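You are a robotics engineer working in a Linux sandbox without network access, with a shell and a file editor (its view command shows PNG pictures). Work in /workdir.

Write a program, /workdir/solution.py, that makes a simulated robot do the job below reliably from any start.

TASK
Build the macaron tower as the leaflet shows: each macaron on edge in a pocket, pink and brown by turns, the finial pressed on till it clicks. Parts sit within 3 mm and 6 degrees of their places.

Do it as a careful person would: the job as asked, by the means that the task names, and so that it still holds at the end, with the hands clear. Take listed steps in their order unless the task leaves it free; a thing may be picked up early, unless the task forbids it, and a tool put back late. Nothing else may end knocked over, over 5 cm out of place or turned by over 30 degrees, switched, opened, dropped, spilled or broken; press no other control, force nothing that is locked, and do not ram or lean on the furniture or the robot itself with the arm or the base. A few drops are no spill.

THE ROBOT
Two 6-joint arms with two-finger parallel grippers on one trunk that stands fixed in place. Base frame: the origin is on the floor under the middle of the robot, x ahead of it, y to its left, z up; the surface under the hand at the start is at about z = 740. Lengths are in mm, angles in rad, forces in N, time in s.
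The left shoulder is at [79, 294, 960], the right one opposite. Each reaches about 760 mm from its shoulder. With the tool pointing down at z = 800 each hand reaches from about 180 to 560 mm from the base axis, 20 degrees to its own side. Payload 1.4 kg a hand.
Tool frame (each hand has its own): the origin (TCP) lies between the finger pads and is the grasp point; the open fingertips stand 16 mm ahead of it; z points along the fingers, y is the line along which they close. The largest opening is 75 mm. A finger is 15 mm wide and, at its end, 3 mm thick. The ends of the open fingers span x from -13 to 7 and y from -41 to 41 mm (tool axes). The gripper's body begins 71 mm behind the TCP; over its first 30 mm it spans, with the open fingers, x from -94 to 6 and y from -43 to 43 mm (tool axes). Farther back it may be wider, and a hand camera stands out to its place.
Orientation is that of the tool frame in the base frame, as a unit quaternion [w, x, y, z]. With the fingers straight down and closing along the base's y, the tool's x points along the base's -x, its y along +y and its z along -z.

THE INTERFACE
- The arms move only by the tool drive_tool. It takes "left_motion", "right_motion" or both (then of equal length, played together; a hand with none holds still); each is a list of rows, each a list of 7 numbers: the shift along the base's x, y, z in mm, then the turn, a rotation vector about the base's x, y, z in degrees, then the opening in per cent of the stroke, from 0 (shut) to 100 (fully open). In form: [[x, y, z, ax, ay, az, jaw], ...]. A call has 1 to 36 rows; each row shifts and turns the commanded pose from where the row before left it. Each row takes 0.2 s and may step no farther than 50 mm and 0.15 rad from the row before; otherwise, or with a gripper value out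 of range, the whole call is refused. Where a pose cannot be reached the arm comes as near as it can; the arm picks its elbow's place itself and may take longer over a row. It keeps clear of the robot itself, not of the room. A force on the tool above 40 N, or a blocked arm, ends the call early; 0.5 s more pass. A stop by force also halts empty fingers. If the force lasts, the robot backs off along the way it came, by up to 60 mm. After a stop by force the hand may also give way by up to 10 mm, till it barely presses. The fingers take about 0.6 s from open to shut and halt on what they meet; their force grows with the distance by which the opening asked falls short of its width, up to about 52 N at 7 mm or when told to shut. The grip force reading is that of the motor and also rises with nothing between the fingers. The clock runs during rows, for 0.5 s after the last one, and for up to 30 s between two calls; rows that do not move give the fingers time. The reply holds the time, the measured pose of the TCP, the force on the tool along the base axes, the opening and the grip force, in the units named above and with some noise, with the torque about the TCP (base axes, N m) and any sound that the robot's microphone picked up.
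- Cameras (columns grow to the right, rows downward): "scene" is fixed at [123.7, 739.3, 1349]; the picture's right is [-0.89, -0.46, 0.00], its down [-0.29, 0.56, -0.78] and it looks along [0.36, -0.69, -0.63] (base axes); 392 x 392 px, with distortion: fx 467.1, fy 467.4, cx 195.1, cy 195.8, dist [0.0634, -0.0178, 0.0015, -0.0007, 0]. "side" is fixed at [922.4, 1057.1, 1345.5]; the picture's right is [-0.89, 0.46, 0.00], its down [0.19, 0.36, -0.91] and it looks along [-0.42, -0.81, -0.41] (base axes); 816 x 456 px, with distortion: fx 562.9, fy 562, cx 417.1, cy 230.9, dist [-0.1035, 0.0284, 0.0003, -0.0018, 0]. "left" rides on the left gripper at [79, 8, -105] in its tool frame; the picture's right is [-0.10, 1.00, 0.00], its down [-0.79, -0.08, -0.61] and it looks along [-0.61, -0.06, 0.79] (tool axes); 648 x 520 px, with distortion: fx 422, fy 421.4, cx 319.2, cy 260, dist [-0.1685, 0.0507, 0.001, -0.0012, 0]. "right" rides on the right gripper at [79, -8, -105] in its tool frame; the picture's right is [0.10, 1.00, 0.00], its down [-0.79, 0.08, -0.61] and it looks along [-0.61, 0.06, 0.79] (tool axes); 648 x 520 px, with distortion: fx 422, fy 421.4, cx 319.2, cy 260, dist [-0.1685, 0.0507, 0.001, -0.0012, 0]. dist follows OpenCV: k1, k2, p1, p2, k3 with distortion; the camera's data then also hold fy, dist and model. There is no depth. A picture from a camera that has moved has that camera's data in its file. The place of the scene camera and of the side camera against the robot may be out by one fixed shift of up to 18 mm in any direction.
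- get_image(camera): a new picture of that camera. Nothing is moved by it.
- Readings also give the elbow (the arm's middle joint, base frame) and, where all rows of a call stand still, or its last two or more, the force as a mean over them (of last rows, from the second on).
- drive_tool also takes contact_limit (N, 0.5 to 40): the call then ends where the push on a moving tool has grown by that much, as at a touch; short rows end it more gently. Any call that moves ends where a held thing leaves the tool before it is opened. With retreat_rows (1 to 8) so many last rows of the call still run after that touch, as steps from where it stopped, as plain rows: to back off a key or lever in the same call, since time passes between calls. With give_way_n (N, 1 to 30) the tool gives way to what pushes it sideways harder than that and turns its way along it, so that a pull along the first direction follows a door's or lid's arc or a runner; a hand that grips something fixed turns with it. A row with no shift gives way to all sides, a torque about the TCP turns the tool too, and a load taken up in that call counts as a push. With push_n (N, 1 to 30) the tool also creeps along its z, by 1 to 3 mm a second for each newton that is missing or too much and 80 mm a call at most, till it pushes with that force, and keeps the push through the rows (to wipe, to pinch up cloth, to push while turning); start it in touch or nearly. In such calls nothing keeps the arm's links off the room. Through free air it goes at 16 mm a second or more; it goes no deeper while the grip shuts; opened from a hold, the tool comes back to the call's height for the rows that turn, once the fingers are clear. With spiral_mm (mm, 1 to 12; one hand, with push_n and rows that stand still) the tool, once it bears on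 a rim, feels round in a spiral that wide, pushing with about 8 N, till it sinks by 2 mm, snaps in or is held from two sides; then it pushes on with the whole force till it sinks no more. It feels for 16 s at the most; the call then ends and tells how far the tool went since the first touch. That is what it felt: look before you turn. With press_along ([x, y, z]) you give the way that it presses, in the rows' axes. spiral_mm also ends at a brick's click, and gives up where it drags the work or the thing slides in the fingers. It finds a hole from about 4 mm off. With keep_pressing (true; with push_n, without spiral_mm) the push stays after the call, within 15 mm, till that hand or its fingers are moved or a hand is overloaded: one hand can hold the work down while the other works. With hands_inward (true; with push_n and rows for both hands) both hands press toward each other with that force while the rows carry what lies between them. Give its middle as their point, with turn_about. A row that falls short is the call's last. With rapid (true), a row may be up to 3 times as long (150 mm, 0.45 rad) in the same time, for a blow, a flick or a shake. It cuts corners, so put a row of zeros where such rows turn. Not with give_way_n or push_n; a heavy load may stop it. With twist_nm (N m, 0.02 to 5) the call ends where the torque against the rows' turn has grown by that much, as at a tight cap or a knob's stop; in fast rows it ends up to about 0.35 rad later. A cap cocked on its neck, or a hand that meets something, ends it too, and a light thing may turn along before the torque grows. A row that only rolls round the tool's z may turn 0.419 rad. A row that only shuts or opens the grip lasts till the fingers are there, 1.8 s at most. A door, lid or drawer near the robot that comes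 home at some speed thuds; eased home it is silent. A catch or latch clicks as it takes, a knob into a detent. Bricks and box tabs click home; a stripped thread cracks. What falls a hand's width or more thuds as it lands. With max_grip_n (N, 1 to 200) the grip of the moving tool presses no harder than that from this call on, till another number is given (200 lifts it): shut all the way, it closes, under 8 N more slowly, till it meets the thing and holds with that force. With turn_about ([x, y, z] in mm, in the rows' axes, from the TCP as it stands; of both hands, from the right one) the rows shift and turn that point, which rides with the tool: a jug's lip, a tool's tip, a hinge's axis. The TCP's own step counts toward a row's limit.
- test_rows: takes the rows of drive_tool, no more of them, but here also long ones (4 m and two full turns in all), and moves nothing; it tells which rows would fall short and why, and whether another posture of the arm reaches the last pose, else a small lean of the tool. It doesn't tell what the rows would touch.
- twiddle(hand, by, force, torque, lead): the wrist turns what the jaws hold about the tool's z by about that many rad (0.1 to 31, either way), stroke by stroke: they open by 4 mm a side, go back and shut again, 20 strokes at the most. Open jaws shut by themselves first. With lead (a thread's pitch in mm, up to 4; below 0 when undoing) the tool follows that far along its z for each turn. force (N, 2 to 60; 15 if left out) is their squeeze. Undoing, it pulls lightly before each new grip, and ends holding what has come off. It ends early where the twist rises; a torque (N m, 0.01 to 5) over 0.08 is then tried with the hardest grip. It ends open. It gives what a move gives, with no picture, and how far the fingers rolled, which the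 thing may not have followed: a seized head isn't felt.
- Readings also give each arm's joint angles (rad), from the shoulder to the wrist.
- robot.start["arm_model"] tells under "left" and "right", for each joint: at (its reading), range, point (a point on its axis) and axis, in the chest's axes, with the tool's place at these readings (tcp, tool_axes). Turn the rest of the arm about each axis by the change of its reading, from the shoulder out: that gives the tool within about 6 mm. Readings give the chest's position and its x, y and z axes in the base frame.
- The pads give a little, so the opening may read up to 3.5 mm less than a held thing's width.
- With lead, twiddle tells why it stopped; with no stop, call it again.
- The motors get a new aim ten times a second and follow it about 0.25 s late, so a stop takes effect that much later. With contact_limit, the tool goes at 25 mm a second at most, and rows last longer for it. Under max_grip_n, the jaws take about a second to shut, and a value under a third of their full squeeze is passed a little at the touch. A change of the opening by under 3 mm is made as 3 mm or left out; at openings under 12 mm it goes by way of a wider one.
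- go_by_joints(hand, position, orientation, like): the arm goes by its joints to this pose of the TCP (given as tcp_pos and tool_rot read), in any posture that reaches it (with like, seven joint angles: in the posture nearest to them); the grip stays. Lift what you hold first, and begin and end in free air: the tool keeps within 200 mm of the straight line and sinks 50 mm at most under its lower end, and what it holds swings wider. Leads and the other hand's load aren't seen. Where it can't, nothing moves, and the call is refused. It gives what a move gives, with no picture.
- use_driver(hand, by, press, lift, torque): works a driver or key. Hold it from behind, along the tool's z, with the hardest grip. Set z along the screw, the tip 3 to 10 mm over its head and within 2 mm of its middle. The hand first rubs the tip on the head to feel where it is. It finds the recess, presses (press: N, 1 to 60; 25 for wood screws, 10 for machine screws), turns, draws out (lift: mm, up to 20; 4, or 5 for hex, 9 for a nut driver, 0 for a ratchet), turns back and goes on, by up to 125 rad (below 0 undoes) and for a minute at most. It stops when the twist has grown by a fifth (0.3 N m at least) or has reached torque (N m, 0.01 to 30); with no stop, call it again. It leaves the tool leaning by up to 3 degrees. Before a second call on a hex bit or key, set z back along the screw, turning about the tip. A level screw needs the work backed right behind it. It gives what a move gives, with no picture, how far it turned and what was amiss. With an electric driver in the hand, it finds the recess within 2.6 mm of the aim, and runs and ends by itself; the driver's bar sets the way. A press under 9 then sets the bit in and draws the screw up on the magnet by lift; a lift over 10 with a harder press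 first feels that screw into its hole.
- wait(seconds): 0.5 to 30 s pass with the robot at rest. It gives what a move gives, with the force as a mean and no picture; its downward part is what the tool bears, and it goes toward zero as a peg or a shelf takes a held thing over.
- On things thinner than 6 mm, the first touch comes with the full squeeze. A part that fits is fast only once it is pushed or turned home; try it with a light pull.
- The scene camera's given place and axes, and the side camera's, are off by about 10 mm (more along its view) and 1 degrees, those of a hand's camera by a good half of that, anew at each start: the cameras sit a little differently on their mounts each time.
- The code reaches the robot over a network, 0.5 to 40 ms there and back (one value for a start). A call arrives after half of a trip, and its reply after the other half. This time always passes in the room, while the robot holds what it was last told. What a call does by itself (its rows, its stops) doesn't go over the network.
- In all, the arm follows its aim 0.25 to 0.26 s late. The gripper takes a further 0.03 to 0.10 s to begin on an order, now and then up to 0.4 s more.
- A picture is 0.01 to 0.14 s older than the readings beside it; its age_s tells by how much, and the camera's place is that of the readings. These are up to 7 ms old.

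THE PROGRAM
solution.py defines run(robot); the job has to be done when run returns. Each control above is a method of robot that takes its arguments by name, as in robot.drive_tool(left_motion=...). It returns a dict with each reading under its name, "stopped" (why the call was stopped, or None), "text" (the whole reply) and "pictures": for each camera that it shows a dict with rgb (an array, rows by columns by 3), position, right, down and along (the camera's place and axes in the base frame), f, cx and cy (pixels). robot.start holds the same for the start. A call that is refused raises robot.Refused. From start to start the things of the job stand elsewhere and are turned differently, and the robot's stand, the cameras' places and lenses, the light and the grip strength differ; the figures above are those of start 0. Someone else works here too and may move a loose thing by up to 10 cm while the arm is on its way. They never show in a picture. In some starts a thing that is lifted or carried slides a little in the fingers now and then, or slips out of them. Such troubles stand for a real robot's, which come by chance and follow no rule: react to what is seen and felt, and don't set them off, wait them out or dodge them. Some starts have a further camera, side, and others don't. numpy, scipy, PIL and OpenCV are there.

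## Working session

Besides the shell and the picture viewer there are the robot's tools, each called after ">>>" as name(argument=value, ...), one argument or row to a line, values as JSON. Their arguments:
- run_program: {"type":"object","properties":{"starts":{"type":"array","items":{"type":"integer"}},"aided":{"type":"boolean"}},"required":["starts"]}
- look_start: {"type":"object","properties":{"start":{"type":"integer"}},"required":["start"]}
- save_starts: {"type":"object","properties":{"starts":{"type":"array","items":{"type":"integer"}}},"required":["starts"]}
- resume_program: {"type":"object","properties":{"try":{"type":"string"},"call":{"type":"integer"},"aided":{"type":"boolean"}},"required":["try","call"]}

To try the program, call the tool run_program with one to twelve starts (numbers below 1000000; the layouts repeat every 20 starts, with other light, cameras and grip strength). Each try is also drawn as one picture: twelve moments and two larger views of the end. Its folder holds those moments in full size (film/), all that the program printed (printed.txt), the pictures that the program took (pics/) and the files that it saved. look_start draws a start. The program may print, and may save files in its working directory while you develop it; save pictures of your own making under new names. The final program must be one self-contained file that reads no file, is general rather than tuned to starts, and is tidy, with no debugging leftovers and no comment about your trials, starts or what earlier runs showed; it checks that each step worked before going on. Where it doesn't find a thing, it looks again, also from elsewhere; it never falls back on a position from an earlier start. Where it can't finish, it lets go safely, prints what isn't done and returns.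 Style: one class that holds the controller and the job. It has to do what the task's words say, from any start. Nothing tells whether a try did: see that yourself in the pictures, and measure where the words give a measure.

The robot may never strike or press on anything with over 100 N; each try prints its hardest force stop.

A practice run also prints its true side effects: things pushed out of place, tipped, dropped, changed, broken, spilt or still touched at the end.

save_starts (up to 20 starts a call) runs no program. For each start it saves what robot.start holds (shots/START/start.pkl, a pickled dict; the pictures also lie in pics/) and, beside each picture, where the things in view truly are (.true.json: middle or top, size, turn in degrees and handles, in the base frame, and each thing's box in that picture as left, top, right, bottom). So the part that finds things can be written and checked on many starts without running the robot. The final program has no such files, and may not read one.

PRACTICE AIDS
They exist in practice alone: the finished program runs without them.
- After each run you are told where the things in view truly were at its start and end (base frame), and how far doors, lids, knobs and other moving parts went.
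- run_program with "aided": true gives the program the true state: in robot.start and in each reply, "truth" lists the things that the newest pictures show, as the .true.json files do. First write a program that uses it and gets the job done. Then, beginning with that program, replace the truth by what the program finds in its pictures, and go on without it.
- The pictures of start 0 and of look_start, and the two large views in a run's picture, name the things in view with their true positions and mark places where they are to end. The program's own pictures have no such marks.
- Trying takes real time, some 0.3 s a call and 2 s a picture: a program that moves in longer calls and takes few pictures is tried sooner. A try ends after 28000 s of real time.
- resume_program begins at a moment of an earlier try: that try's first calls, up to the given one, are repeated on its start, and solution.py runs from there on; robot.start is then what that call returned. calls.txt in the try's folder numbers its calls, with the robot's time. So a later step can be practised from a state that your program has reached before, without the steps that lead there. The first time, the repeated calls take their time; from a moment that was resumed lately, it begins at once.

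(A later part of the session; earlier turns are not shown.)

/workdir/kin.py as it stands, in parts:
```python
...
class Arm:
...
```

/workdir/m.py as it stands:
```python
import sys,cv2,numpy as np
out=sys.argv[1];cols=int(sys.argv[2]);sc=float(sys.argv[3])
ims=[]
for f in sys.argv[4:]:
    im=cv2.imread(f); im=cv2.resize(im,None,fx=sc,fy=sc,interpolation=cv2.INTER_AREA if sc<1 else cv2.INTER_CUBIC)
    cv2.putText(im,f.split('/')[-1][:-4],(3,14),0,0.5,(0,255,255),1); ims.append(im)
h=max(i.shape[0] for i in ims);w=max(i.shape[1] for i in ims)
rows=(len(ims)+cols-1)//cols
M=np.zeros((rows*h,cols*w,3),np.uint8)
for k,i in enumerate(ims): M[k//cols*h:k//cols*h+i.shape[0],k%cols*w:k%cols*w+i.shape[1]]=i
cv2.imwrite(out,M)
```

View /workdir/v/a.jpg

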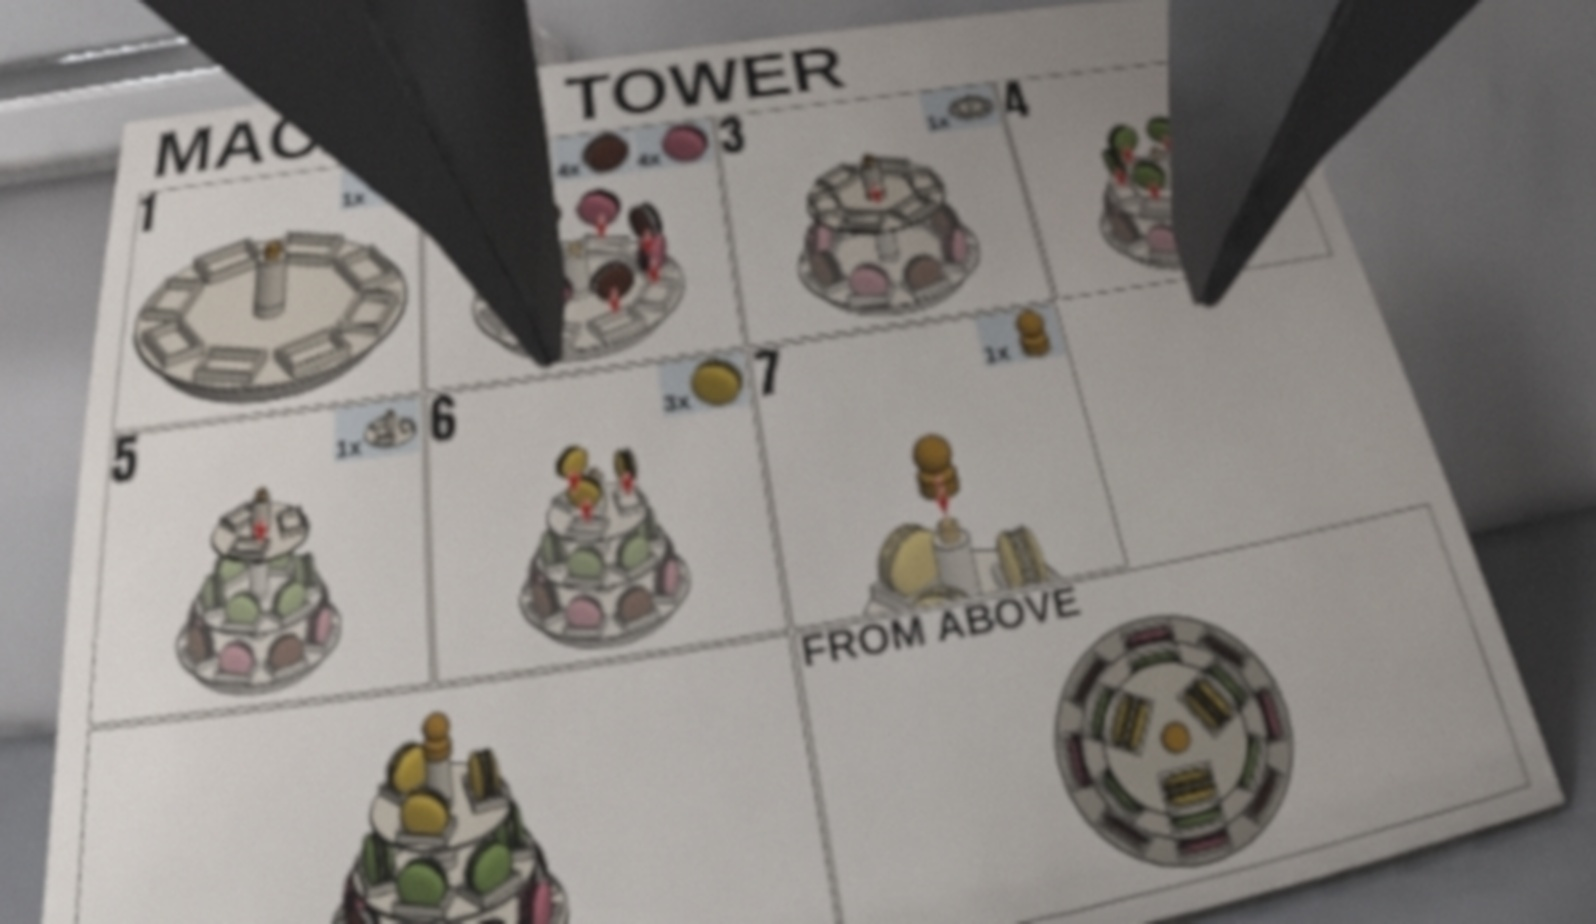

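View /workdir/runs/003_start0/film.png

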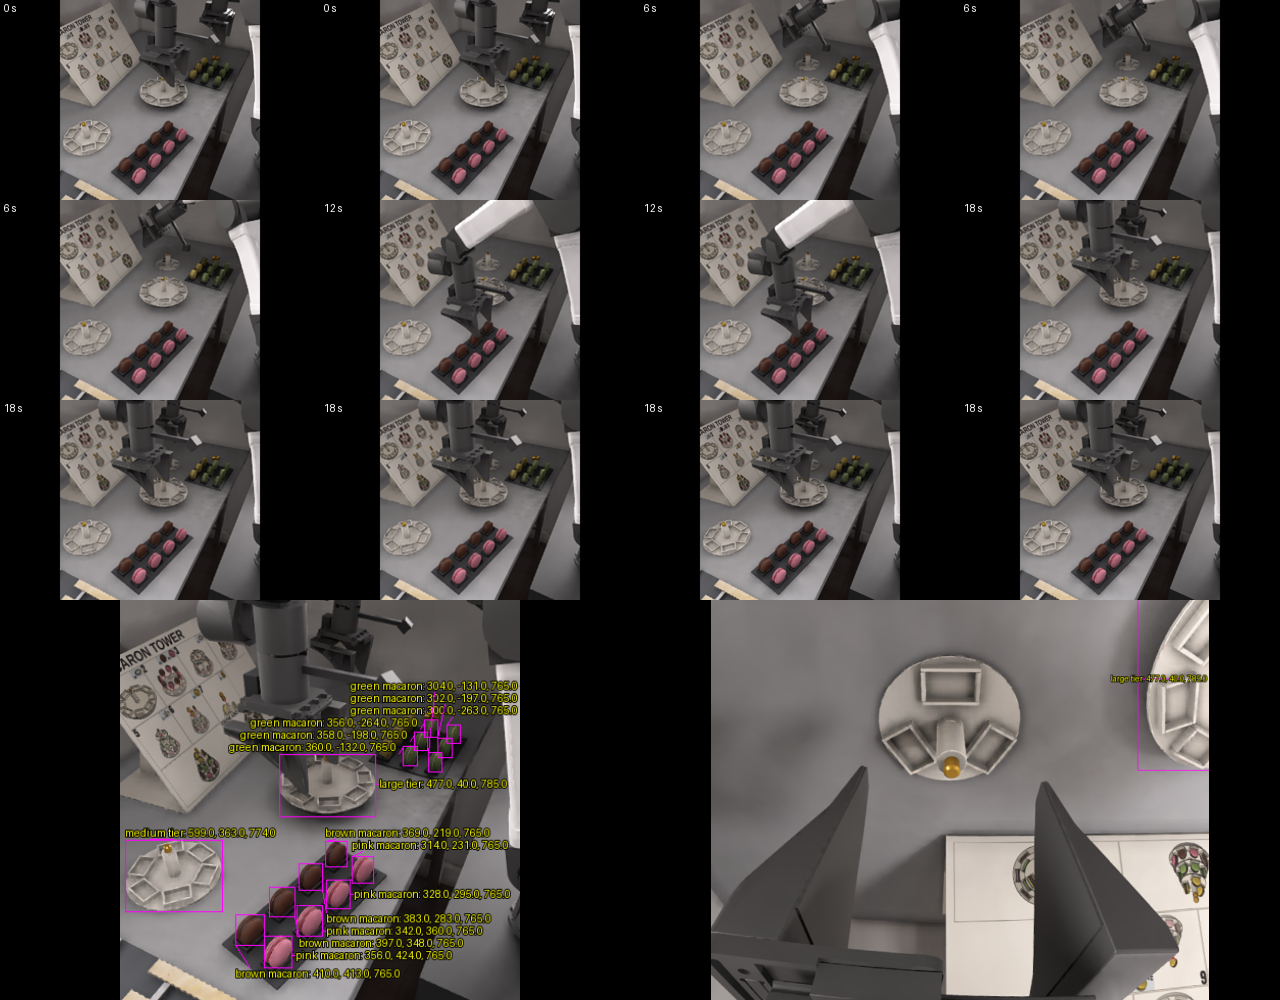

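```bash
cd /workdir; python3 - <<'E'
import pickle
L=pickle.load(open('runs/003_start0/log.pkl','rb'))
for n,c,r in L:
    t=r['truth']
    print(n,type(t),r['taken'] if len(str(r['taken']))<100 else '', [x['name'] for x in (t if isinstance(t,list) else t['things'])])
for n,c,r in L[-2:]:
    t=r['truth']
    for x in (t if isinstance(t,list) else t['things']): print(x)
E
```

```text
a0 <class 'list'>  ['large tier', 'pink macaron', 'brown macaron', 'pink macaron', 'brown macaron', 'pink macaron', 'brown macaron', 'pink macaron', 'brown macaron', 'medium tier', 'green macaron', 'green macaron', 'green macaron', 'green macaron', 'green macaron', 'green macaron']
a1 <class 'list'>  ['large tier', 'pink macaron', 'brown macaron', 'pink macaron', 'brown macaron', 'pink macaron', 'brown macaron', 'pink macaron', 'brown macaron', 'medium tier', 'green macaron', 'green macaron', 'green macaron', 'green macaron', 'green macaron', 'green macaron']
a2 <class 'list'>  ['large tier', 'pink macaron', 'brown macaron', 'pink macaron', 'brown macaron', 'pink macaron', 'brown macaron', 'pink macaron', 'brown macaron', 'medium tier', 'green macaron', 'green macaron', 'green macaron', 'green macaron', 'green macaron', 'green macaron']
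a3 <class 'list'>  ['large tier', 'pink macaron', 'brown macaron', 'pink macaron', 'brown macaron', 'pink macaron', 'brown macaron', 'pink macaron', 'brown macaron', 'medium tier', 'green macaron', 'green macaron', 'green macaron', 'green macaron', 'green macaron', 'green macaron']
a4 <class 'list'>  ['large tier', 'pink macaron', 'brown macaron', 'pink macaron', 'brown macaron', 'pink macaron', 'brown macaron', 'pink macaron', 'brown macaron', 'medium tier', 'green macaron', 'green macaron', 'green macaron', 'green macaron', 'green macaron', 'green macaron']
a5 <class 'list'>  ['large tier', 'pink macaron', 'brown macaron', 'pink macaron', 'brown macaron', 'pink macaron', 'brown macaron', 'pink macaron', 'brown macaron', 'medium tier', 'green macaron', 'green macaron', 'green macaron', 'green macaron', 'green macaron', 'green macaron']
a6 <class 'list'>  ['large tier', 'pink macaron', 'brown macaron', 'pink macaron', 'brown macaron', 'pink macaron', 'brown macaron', 'pink macaron', 'brown macaron', 'medium tier', 'green macaron', 'green macaron', 'green macaron', 'green macaron', 'green macaron', 'green macaron']
b0 <class 'list'>  ['large tier', 'pink macaron', 'brown macaron', 'pink macaron', 'brown macaron', 'pink macaron', 'brown macaron', 'pink macaron', 'brown macaron', 'medium tier', 'green macaron', 'green macaron', 'green macaron', 'green macaron', 'green macaron', 'green macaron']
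b1 <class 'list'>  ['large tier', 'pink macaron', 'brown macaron', 'pink macaron', 'brown macaron', 'pink macaron', 'brown macaron', 'pink macaron', 'brown macaron', 'medium tier', 'green macaron', 'green macaron', 'green macaron', 'green macaron', 'green macaron', 'green macaron']
b2 <class 'list'>  ['large tier', 'pink macaron', 'brown macaron', 'pink macaron', 'brown macaron', 'pink macaron', 'brown macaron', 'pink macaron', 'brown macaron', 'medium tier', 'green macaron', 'green macaron', 'green macaron', 'green macaron', 'green macaron', 'green macaron']
{'name': 'large tier', 'centre': [477.0, 40.0, 785.0], 'size': [196.0, 196.0, 90.0], 'yaw': -105.0, 'tilt': 0, 'foot_top_z': [740.0, 830.0]}
{'name': 'pink macaron', 'centre': [314.0, 231.0, 765.0], 'size': [41.0, 41.0, 22.0], 'yaw': -102.0, 'tilt': 90, 'foot_top_z': [744.0, 785.0]}
{'name': 'brown macaron', 'centre': [369.0, 219.0, 765.0], 'size': [41.0, 41.0, 22.0], 'yaw': -102.0, 'tilt': 90, 'foot_top_z': [744.0, 785.0]}
{'name': 'pink macaron', 'centre': [328.0, 295.0, 765.0], 'size': [41.0, 41.0, 22.0], 'yaw': -102.0, 'tilt': 90, 'foot_top_z': [744.0, 785.0]}
{'name': 'brown macaron', 'centre': [383.0, 283.0, 765.0], 'size': [41.0, 41.0, 22.0], 'yaw': -102.0, 'tilt': 90, 'foot_top_z': [744.0, 785.0]}
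{'name': 'pink macaron', 'centre': [342.0, 360.0, 765.0], 'size': [41.0, 41.0, 22.0], 'yaw': -102.0, 'tilt': 90, 'foot_top_z': [744.0, 785.0]}
{'name': 'brown macaron', 'centre': [397.0, 348.0, 765.0], 'size': [41.0, 41.0, 22.0], 'yaw': -102.0, 'tilt': 90, 'foot_top_z': [744.0, 785.0]}
{'name': 'pink macaron', 'centre': [356.0, 424.0, 765.0], 'size': [41.0, 41.0, 22.0], 'yaw': -102.0, 'tilt': 90, 'foot_top_z': [744.0, 785.0]}
{'name': 'brown macaron', 'centre': [410.0, 413.0, 765.0], 'size': [41.0, 41.0, 22.0], 'yaw': -102.0, 'tilt': 90, 'foot_top_z': [744.0, 785.0]}
{'name': 'medium tier', 'centre': [599.0, 363.0, 774.0], 'size': [154.0, 154.0, 68.0], 'yaw': 167.0, 'tilt': 0, 'foot_top_z': [740.0, 808.0]}
{'name': 'green macaron', 'centre': [356.0, -264.0, 765.0], 'size': [41.0, 41.0, 22.0], 'yaw': -91.0, 'tilt': 90, 'foot_top_z': [744.0, 785.0]}
{'name': 'green macaron', 'centre': [358.0, -198.0, 765.0], 'size': [41.0, 41.0, 22.0], 'yaw': -91.0, 'tilt': 90, 'foot_top_z': [744.0, 785.0]}
{'name': 'green macaron', 'centre': [360.0, -132.0, 765.0], 'size': [41.0, 41.0, 22.0], 'yaw': -91.0, 'tilt': 90, 'foot_top_z': [744.0, 785.0]}
{'name': 'green macaron', 'centre': [300.0, -263.0, 765.0], 'size': [41.0, 41.0, 22.0], 'yaw': -91.0, 'tilt': 90, 'foot_top_z': [744.0, 785.0]}
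{'name': 'green macaron', 'centre': [302.0, -197.0, 765.0], 'size': [41.0, 41.0, 22.0], 'yaw': -91.0, 'tilt': 90, 'foot_top_z': [744.0, 785.0]}
{'name': 'green macaron', 'centre': [304.0, -131.0, 765.0], 'size': [41.0, 41.0, 22.0], 'yaw': -91.0, 'tilt': 90, 'foot_top_z': [744.0, 785.0]}
{'name': 'large tier', 'centre': [477.0, 40.0, 785.0], 'size': [196.0, 196.0, 90.0], 'yaw': -105.0, 'tilt': 0, 'foot_top_z': [740.0, 830.0]}
{'name': 'pink macaron', 'centre': [314.0, 231.0, 765.0], 'size': [41.0, 41.0, 22.0], 'yaw': -102.0, 'tilt': 90, 'foot_top_z': [744.0, 785.0]}
{'name': 'brown macaron', 'centre': [369.0, 219.0, 765.0], 'size': [41.0, 41.0, 22.0], 'yaw': -102.0, 'tilt': 90, 'foot_top_z': [744.0, 785.0]}
{'name': 'pink macaron', 'centre': [328.0, 295.0, 765.0], 'size': [41.0, 41.0, 22.0], 'yaw': -102.0, 'tilt': 90, 'foot_top_z': [744.0, 785.0]}
{'name': 'brown macaron', 'centre': [383.0, 283.0, 765.0], 'size': [41.0, 41.0, 22.0], 'yaw': -102.0, 'tilt': 90, 'foot_top_z': [744.0, 785.0]}
{'name': 'pink macaron', 'centre': [342.0, 360.0, 765.0], 'size': [41.0, 41.0, 22.0], 'yaw': -102.0, 'tilt': 90, 'foot_top_z': [744.0, 785.0]}
{'name': 'brown macaron', 'centre': [397.0, 348.0, 765.0], 'size': [41.0, 41.0, 22.0], 'yaw': -102.0, 'tilt': 90, 'foot_top_z': [744.0, 785.0]}
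{'name': 'pink macaron', 'centre': [356.0, 424.0, 765.0], 'size': [41.0, 41.0, 22.0], 'yaw': -102.0, 'tilt': 90, 'foot_top_z': [744.0, 785.0]}
{'name': 'brown macaron', 'centre': [410.0, 413.0, 765.0], 'size': [41.0, 41.0, 22.0], 'yaw': -102.0, 'tilt': 90, 'foot_top_z': [744.0, 785.0]}
{'name': 'medium tier', 'centre': [599.0, 363.0, 774.0], 'size': [154.0, 154.0, 68.0], 'yaw': 167.0, 'tilt': 0, 'foot_top_z': [740.0, 808.0]}
{'name': 'green macaron', 'centre': [356.0, -264.0, 765.0], 'size': [41.0, 41.0, 22.0], 'yaw': -91.0, 'tilt': 90, 'foot_top_z': [744.0, 785.0]}
{'name': 'green macaron', 'centre': [358.0, -198.0, 765.0], 'size': [41.0, 41.0, 22.0], 'yaw': -91.0, 'tilt': 90, 'foot_top_z': [744.0, 785.0]}
{'name': 'green macaron', 'centre': [360.0, -132.0, 765.0], 'size': [41.0, 41.0, 22.0], 'yaw': -91.0, 'tilt': 90, 'foot_top_z': [744.0, 785.0]}
{'name': 'green macaron', 'centre': [300.0, -263.0, 765.0], 'size': [41.0, 41.0, 22.0], 'yaw': -91.0, 'tilt': 90, 'foot_top_z': [744.0, 785.0]}
{'name': 'green macaron', 'centre': [302.0, -197.0, 765.0], 'size': [41.0, 41.0, 22.0], 'yaw': -91.0, 'tilt': 90, 'foot_top_z': [744.0, 785.0]}
{'name': 'green macaron', 'centre': [304.0, -131.0, 765.0], 'size': [41.0, 41.0, 22.0], 'yaw': -91.0, 'tilt': 90, 'foot_top_z': [744.0, 785.0]}
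```

```bash
cd /workdir; cat > lib0.py <<'E'
import numpy as np, cv2, pickle, time
from scipy.spatial.transform import Rotation as Rot
def q2R(q): return Rot.from_quat([q[1],q[2],q[3],q[0]]).as_matrix()
def R2q(R):
    q=Rot.from_matrix(R).as_quat(); return [float(q[3]),float(q[0]),float(q[1]),float(q[2])]
def rv(v): return Rot.from_rotvec(np.radians(v)).as_matrix()
DOWN=np.diag([-1.,1,-1])
def down(yaw=0,pitch=0): return rv([0,0,yaw])@rv([0,-pitch,0])@DOWN
class X:
    def __init__(s,robot):
        s.r=robot; s.st=robot.start; s.jaw={'left':100,'right':100}; s.log=[]; s.mv=[]
        s.cmd={h:s.pose(h) for h in s.jaw}; s.quiet=False
    def pose(s,h): return np.array(s.st[h+'_tcp_pos']),q2R(s.st[h+'_tool_rot'])
    def drive(s,h,rows,**k):
        s.st=s.r.drive_tool(**{h+'_motion':[[float(x) for x in r] for r in rows]},**k)
        if s.st['stopped']: print('STOP',s.st['stopped'])
        return s.st
    def go(s,h,p=None,R=None,jaw=None,step=40,still=0,**k):
        p0,R0=s.cmd[h]
        if R is None: R=R0
        if p is None: p=p0
        p=np.array(p,float)
        if jaw is not None: s.jaw[h]=jaw
        d=p-p0; w=Rot.from_matrix(R@R0.T).as_rotvec()
        n=int(max(1,np.ceil(np.linalg.norm(d)/step),np.ceil(np.linalg.norm(w)/0.14)))
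        s.drive(h,[[*(d/n),*np.degrees(w/n),s.jaw[h]]]*n+[[0]*6+[s.jaw[h]]]*still,**k)
        s.cmd[h]=(p,R)
        p1,R1=s.pose(h)
        s.mv.append((h,p,R,{k:v for k,v in s.st.items() if k not in('pictures','truth')}))
        if not s.quiet: print(h,'go',np.round(p,1),'err',np.round(p1-p,1),np.round(np.degrees(Rot.from_matrix(R1@R.T).as_rotvec()),2),'F',s.st[h+'_wrist_force'],'w',s.st[h+'_width'],s.st[h+'_grasp_force'])
    def pic(s,c,name):
        r=s.r.get_image(camera=c)
        p=r['pictures'][c]
        s.log.append((name,c,r,{k:v for k,v in s.st.items() if k not in('pictures','truth')}))
        cv2.imwrite(name+'.png',p['rgb'][:,:,::-1])
        return r
    def save(s): pickle.dump((s.r.start,s.log,s.mv),open('log.pkl','wb'))
E
cat > e2.py <<'E'
def run(robot):
    x=X(robot); x.quiet=True
    T=robot.start['truth']; c=np.array(T[0]['centre']); c[2]=0
    x.go('right',[300,-330,980],down())
    x.go('left',[330,80,900],down(-30))
    for ax in range(3):
        for sg,n in ((1,14),(-1,24),(1,10)):
            for i in range(n):
                p=x.cmd['left'][0].copy(); p[ax]+=sg; x.go('left',p)
    k=0
    for d,yaw,pitch in (([0,0,930],-30,0),([30,-20,930],-30,0),([-30,20,880],-30,0),([0,0,860],-30,0),([20,0,860],-70,0),([0,0,860],-120,0),([0,0,860],30,0),([0,0,860],60,0),([0,0,900],-45,-15),([0,0,860],-45,20),([-40,40,870],-45,35),([0,0,930],-30,0)):
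        x.go('left',c+d,down(yaw,pitch)); x.pic('left','a%02d'%k); k+=1
    x.go('left',jaw=0,still=3); x.pic('left','f0')
    x.go('left',jaw=30,still=3); x.pic('left','f1')
    x.go('left',jaw=60,still=3); x.pic('left','f2')
    x.quiet=False
    x.go('left',c+[0,0,860],down(-30),jaw=80)
    x.go('left',c+[0,0,800],down(-30),step=15); x.pic('left','g0')
    x.go('left',jaw=0,still=4,max_grip_n=25); x.pic('left','g1'); print(x.st['text'])
    x.go('left',c+[0,0,830],step=6); x.pic('left','g2'); x.pic('side','g2s'); print(x.st['text'])
    x.go('left',c+[-60,20,830],down(20),step=10)
    x.go('left',c+[-60,20,797],step=5);x.pic('left','g3'); print(x.st['text'])
    x.go('left',jaw=80,still=3)
    x.go('left',c+[-60,20,920])
    x.pic('left','g4')
    x.save()
E
cat lib0.py e2.py > solution.py
```

```text
(no output)
```

>>> run_program(
  starts=[14],
  aided=true,
)

```text
start 14: the program ran to its end; ended at 144 s after 190 calls; force stops 0; side effects: none; picture: runs/004_start14/film.png
truly, at the start (base frame, mm): large tier middle [362.0, -7.0, 785.0], turned 84.0 degrees; pink macaron middle [234.0, 190.0, 765.0], turned -84.0 degrees; brown macaron middle [289.0, 196.0, 765.0], turned -84.0 degrees; pink macaron middle [227.0, 255.0, 765.0], turned -84.0 degrees; brown macaron middle [282.0, 261.0, 765.0], turned -84.0 degrees; pink macaron middle [220.0, 321.0, 765.0], turned -84.0 degrees; brown macaron middle [275.0, 327.0, 765.0], turned -84.0 degrees; pink macaron middle [212.0, 387.0, 765.0], turned -84.0 degrees; brown macaron middle [268.0, 393.0, 765.0], turned -84.0 degrees; medium tier middle [437.0, 223.0, 774.0], turned 96.0 degrees; green macaron middle [279.0, -306.0, 765.0], turned -92.0 degrees; green macaron middle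 [282.0, -241.0, 765.0], turned -92.0 degrees; green macaron middle [284.0, -175.0, 765.0], turned -92.0 degrees; green macaron middle [223.0, -304.0, 765.0], turned -92.0 degrees; green macaron middle [226.0, -239.0, 765.0], turned -92.0 degrees; green macaron middle [228.0, -173.0, 765.0], turned -92.0 degrees
truly, at the end (base frame, mm): large tier middle [295.0, 66.0, 785.0], turned 133.0 degrees; pink macaron middle [234.0, 190.0, 765.0], turned -84.0 degrees; brown macaron middle [289.0, 196.0, 765.0], turned -84.0 degrees; pink macaron middle [227.0, 255.0, 765.0], turned -84.0 degrees; brown macaron middle [282.0, 261.0, 765.0], turned -84.0 degrees; pink macaron middle [220.0, 321.0, 765.0], turned -84.0 degrees; brown macaron middle [275.0, 327.0, 765.0], turned -84.0 degrees; pink macaron middle [212.0, 387.0, 765.0], turned -84.0 degrees; brown macaron middle [268.0, 393.0, 765.0], turned -84.0 degrees; medium tier middle [437.0, 223.0, 774.0], turned 96.0 degrees; green macaron middle [279.0, -306.0, 765.0], turned -92.0 degrees; green macaron middle [282.0, -241.0, 765.0], turned -92.0 degrees; green macaron middle [284.0, -175.0, 765.0], turned -92.0 degrees; green macaron middle [223.0, -304.0, 765.0], turned -92.0 degrees; green macaron middle [226.0, -239.0, 765.0], turned -92.0 degrees; green macaron middle [228.0, -173.0, 765.0], turned -92.0 degrees
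01, 0.001, 1.0, -0.002]
right_wrist_force: [-0.1, 0.2, 0.4]
right_mean force: [-0.11, 0.2, 0.14]
right_torque: [-0.03, 0.02, -0.03]
right_width: 75.0
right_grasp_force: 0.1
right_joint angles: [-0.106, 0.047, 0.0, 1.778, 1.318, 1.574, -0.105]
right_elbow: [92.0, -302.9, 1223.9]
left joints allow a turn about the tool's z of: [2.793, -1.396]
chest position: [-0.1, -0.0, 960.1]
chest axes: [[1.0, 0.0, 0.0], [0.0, 1.0, 0.0001], [0.0, -0.0001, 1.0]]
left go [362.  -7. 830.] err [-28.2  18.2 -21.7] [-3.88 -0.64 25.86] F [0.5, -0.7, -19.3] w 20.2 21.8
clock: 137.4
left_tcp_pos: [333.8, 11.2, 808.3]
left_tool_rot: [0.014, 0.036, 0.999, -0.031]
left_wrist_force: [0.5, -0.7, -19.3]
left_torque: [-0.16, 0.3, 0.06]
left_width: 20.2
left_grasp_force: 21.8
left_joint angles: [0.731, 0.703, 0.0, 1.567, 0.81, 1.539, 0.66]
left_elbow: [202.0, 173.2, 1160.9]
right_tcp_pos: [298.5, -330.8, 979.8]
right_tool_rot: [-0.001, 0.001, 1.0, -0.002]
right_wrist_force: [-0.7, -0.4, 0.7]
right_torque: [0.0, 0.04, -0.04]
right_width: 75.0
right_grasp_force: 0.1
right_joint angles: [-0.106, 0.047, 0.0, 1.778, 1.318, 1.574, -0.105]
right_elbow: [92.0, -302.9, 1223.9]
left joints allow a turn about the tool's z of: [2.793, -1.396]
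chest position: [-0.0, 0.1, 960.1]
chest axes: [[1.0, 0.0, -0.0002], [0.0, 1.0, 0.0], [0.0002, 0.0, 1.0]]
left go [302.  13. 830.] err [-34.3  23.4 -16.9] [-0.92 -2.74 23.68] F [6.2, -4.6, -15.5] w 20.2 22.1
left go [302.  13. 797.] err [-32.3  22.1  -5.3] [-1.14 -3.49 25.17] F [-3.3, 3.4, 13.6] w 20.2 22.3
clock: 141.3
left_tcp_pos: [269.7, 35.1, 791.7]
left_tool_rot: [0.028, -0.384, 0.923, -0.015]
left_wrist_force: [-3.3, 3.4, 13.6]
left_torque: [0.35, -0.05, -0.04]
left_width: 20.2
left_grasp_force: 22.3
left_joint angles: [0.791, 0.442, 0.0, 2.082, 0.567, 1.611, 1.578]
left_elbow: [153.9, 204.9, 1198.9]
right_tcp_pos: [298.5, -330.8, 979.8]
right_tool_rot: [-0.001, 0.001, 1.0, -0.002]
right_wrist_force: [0.5, 0.2, 1.0]
right_torque: [-0.01, 0.03, -0.03]
right_width: 75.0
right_grasp_force: 0.1
right_joint angles: [-0.106, 0.047, 0.0, 1.778, 1.318, 1.574, -0.105]
right_elbow: [92.0, -302.9, 1223.9]
left joints allow a turn about the tool's z of: [3.84, -0.349]
chest position: [-0.2, 0.1, 960.1]
chest axes: [[1.0, 0.0, 0.0001], [0.0, 1.0, 0.0], [-0.0001, 0.0, 1.0]]
left go [302.  13. 797.] err [-28.7  19.3  -8.2] [-1.88 -3.97 25.32] F [-0.9, 1.7, 2.7] w 60.3 0.0
left go [302.  13. 920.] err [-25.9  13.9 -12.1] [-3.17 -4.67 25.35] F [1.1, 0.1, -2.6] w 60.3 0.1
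```

```bash
cd /workdir; d=runs/004_start14; grep -E "^left go|STOP|short|reach" $d/printed.txt | cut -c1-220; python3 m.py v/a.jpg 4 0.72 $d/a0[0-9].png $d/a1*.png $d/f1.png $d/g[012].png
cat > an2.py <<'E'
import pickle,numpy as np
from kin import *
np.set_printoptions(precision=2,suppress=True,linewidth=200)
start,log,mv=pickle.load(open('runs/004_start14/log.pkl','rb'))
a=Arm(start,'left'); q=a.at
import matplotlib
E
python3 -c "import matplotlib" 
```

```text
left go [362.  -7. 860.] err [-32.8  21.4  -5.9] [-3.64  0.26 25.41] F [-0.4, -0.9, 1.8] w 60.1 0.0
left go [362.  -7. 800.] err [-33.7  13.9  -5.6] [-5.25  0.93 25.16] F [-0.7, -0.4, 2.9] w 60.1 1.2
left go [362.  -7. 800.] err [-29.5   5.3  -6.9] [-7.2   0.37 25.14] F [1.1, -7.1, 1.2] w 20.7 21.5
left go [362.  -7. 830.] err [-28.2  18.2 -21.7] [-3.88 -0.64 25.86] F [0.5, -0.7, -19.3] w 20.2 21.8
left go [302.  13. 830.] err [-34.3  23.4 -16.9] [-0.92 -2.74 23.68] F [6.2, -4.6, -15.5] w 20.2 22.1
left go [302.  13. 797.] err [-32.3  22.1  -5.3] [-1.14 -3.49 25.17] F [-3.3, 3.4, 13.6] w 20.2 22.3
left go [302.  13. 797.] err [-28.7  19.3  -8.2] [-1.88 -3.97 25.32] F [-0.9, 1.7, 2.7] w 60.3 0.0
left go [302.  13. 920.] err [-25.9  13.9 -12.1] [-3.17 -4.67 25.35] F [1.1, 0.1, -2.6] w 60.3 0.1Traceback (most recent call last):
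  File "<string>", line 1, in <module>
    import matplotlib
ModuleNotFoundError: No module named 'matplotlib'
```

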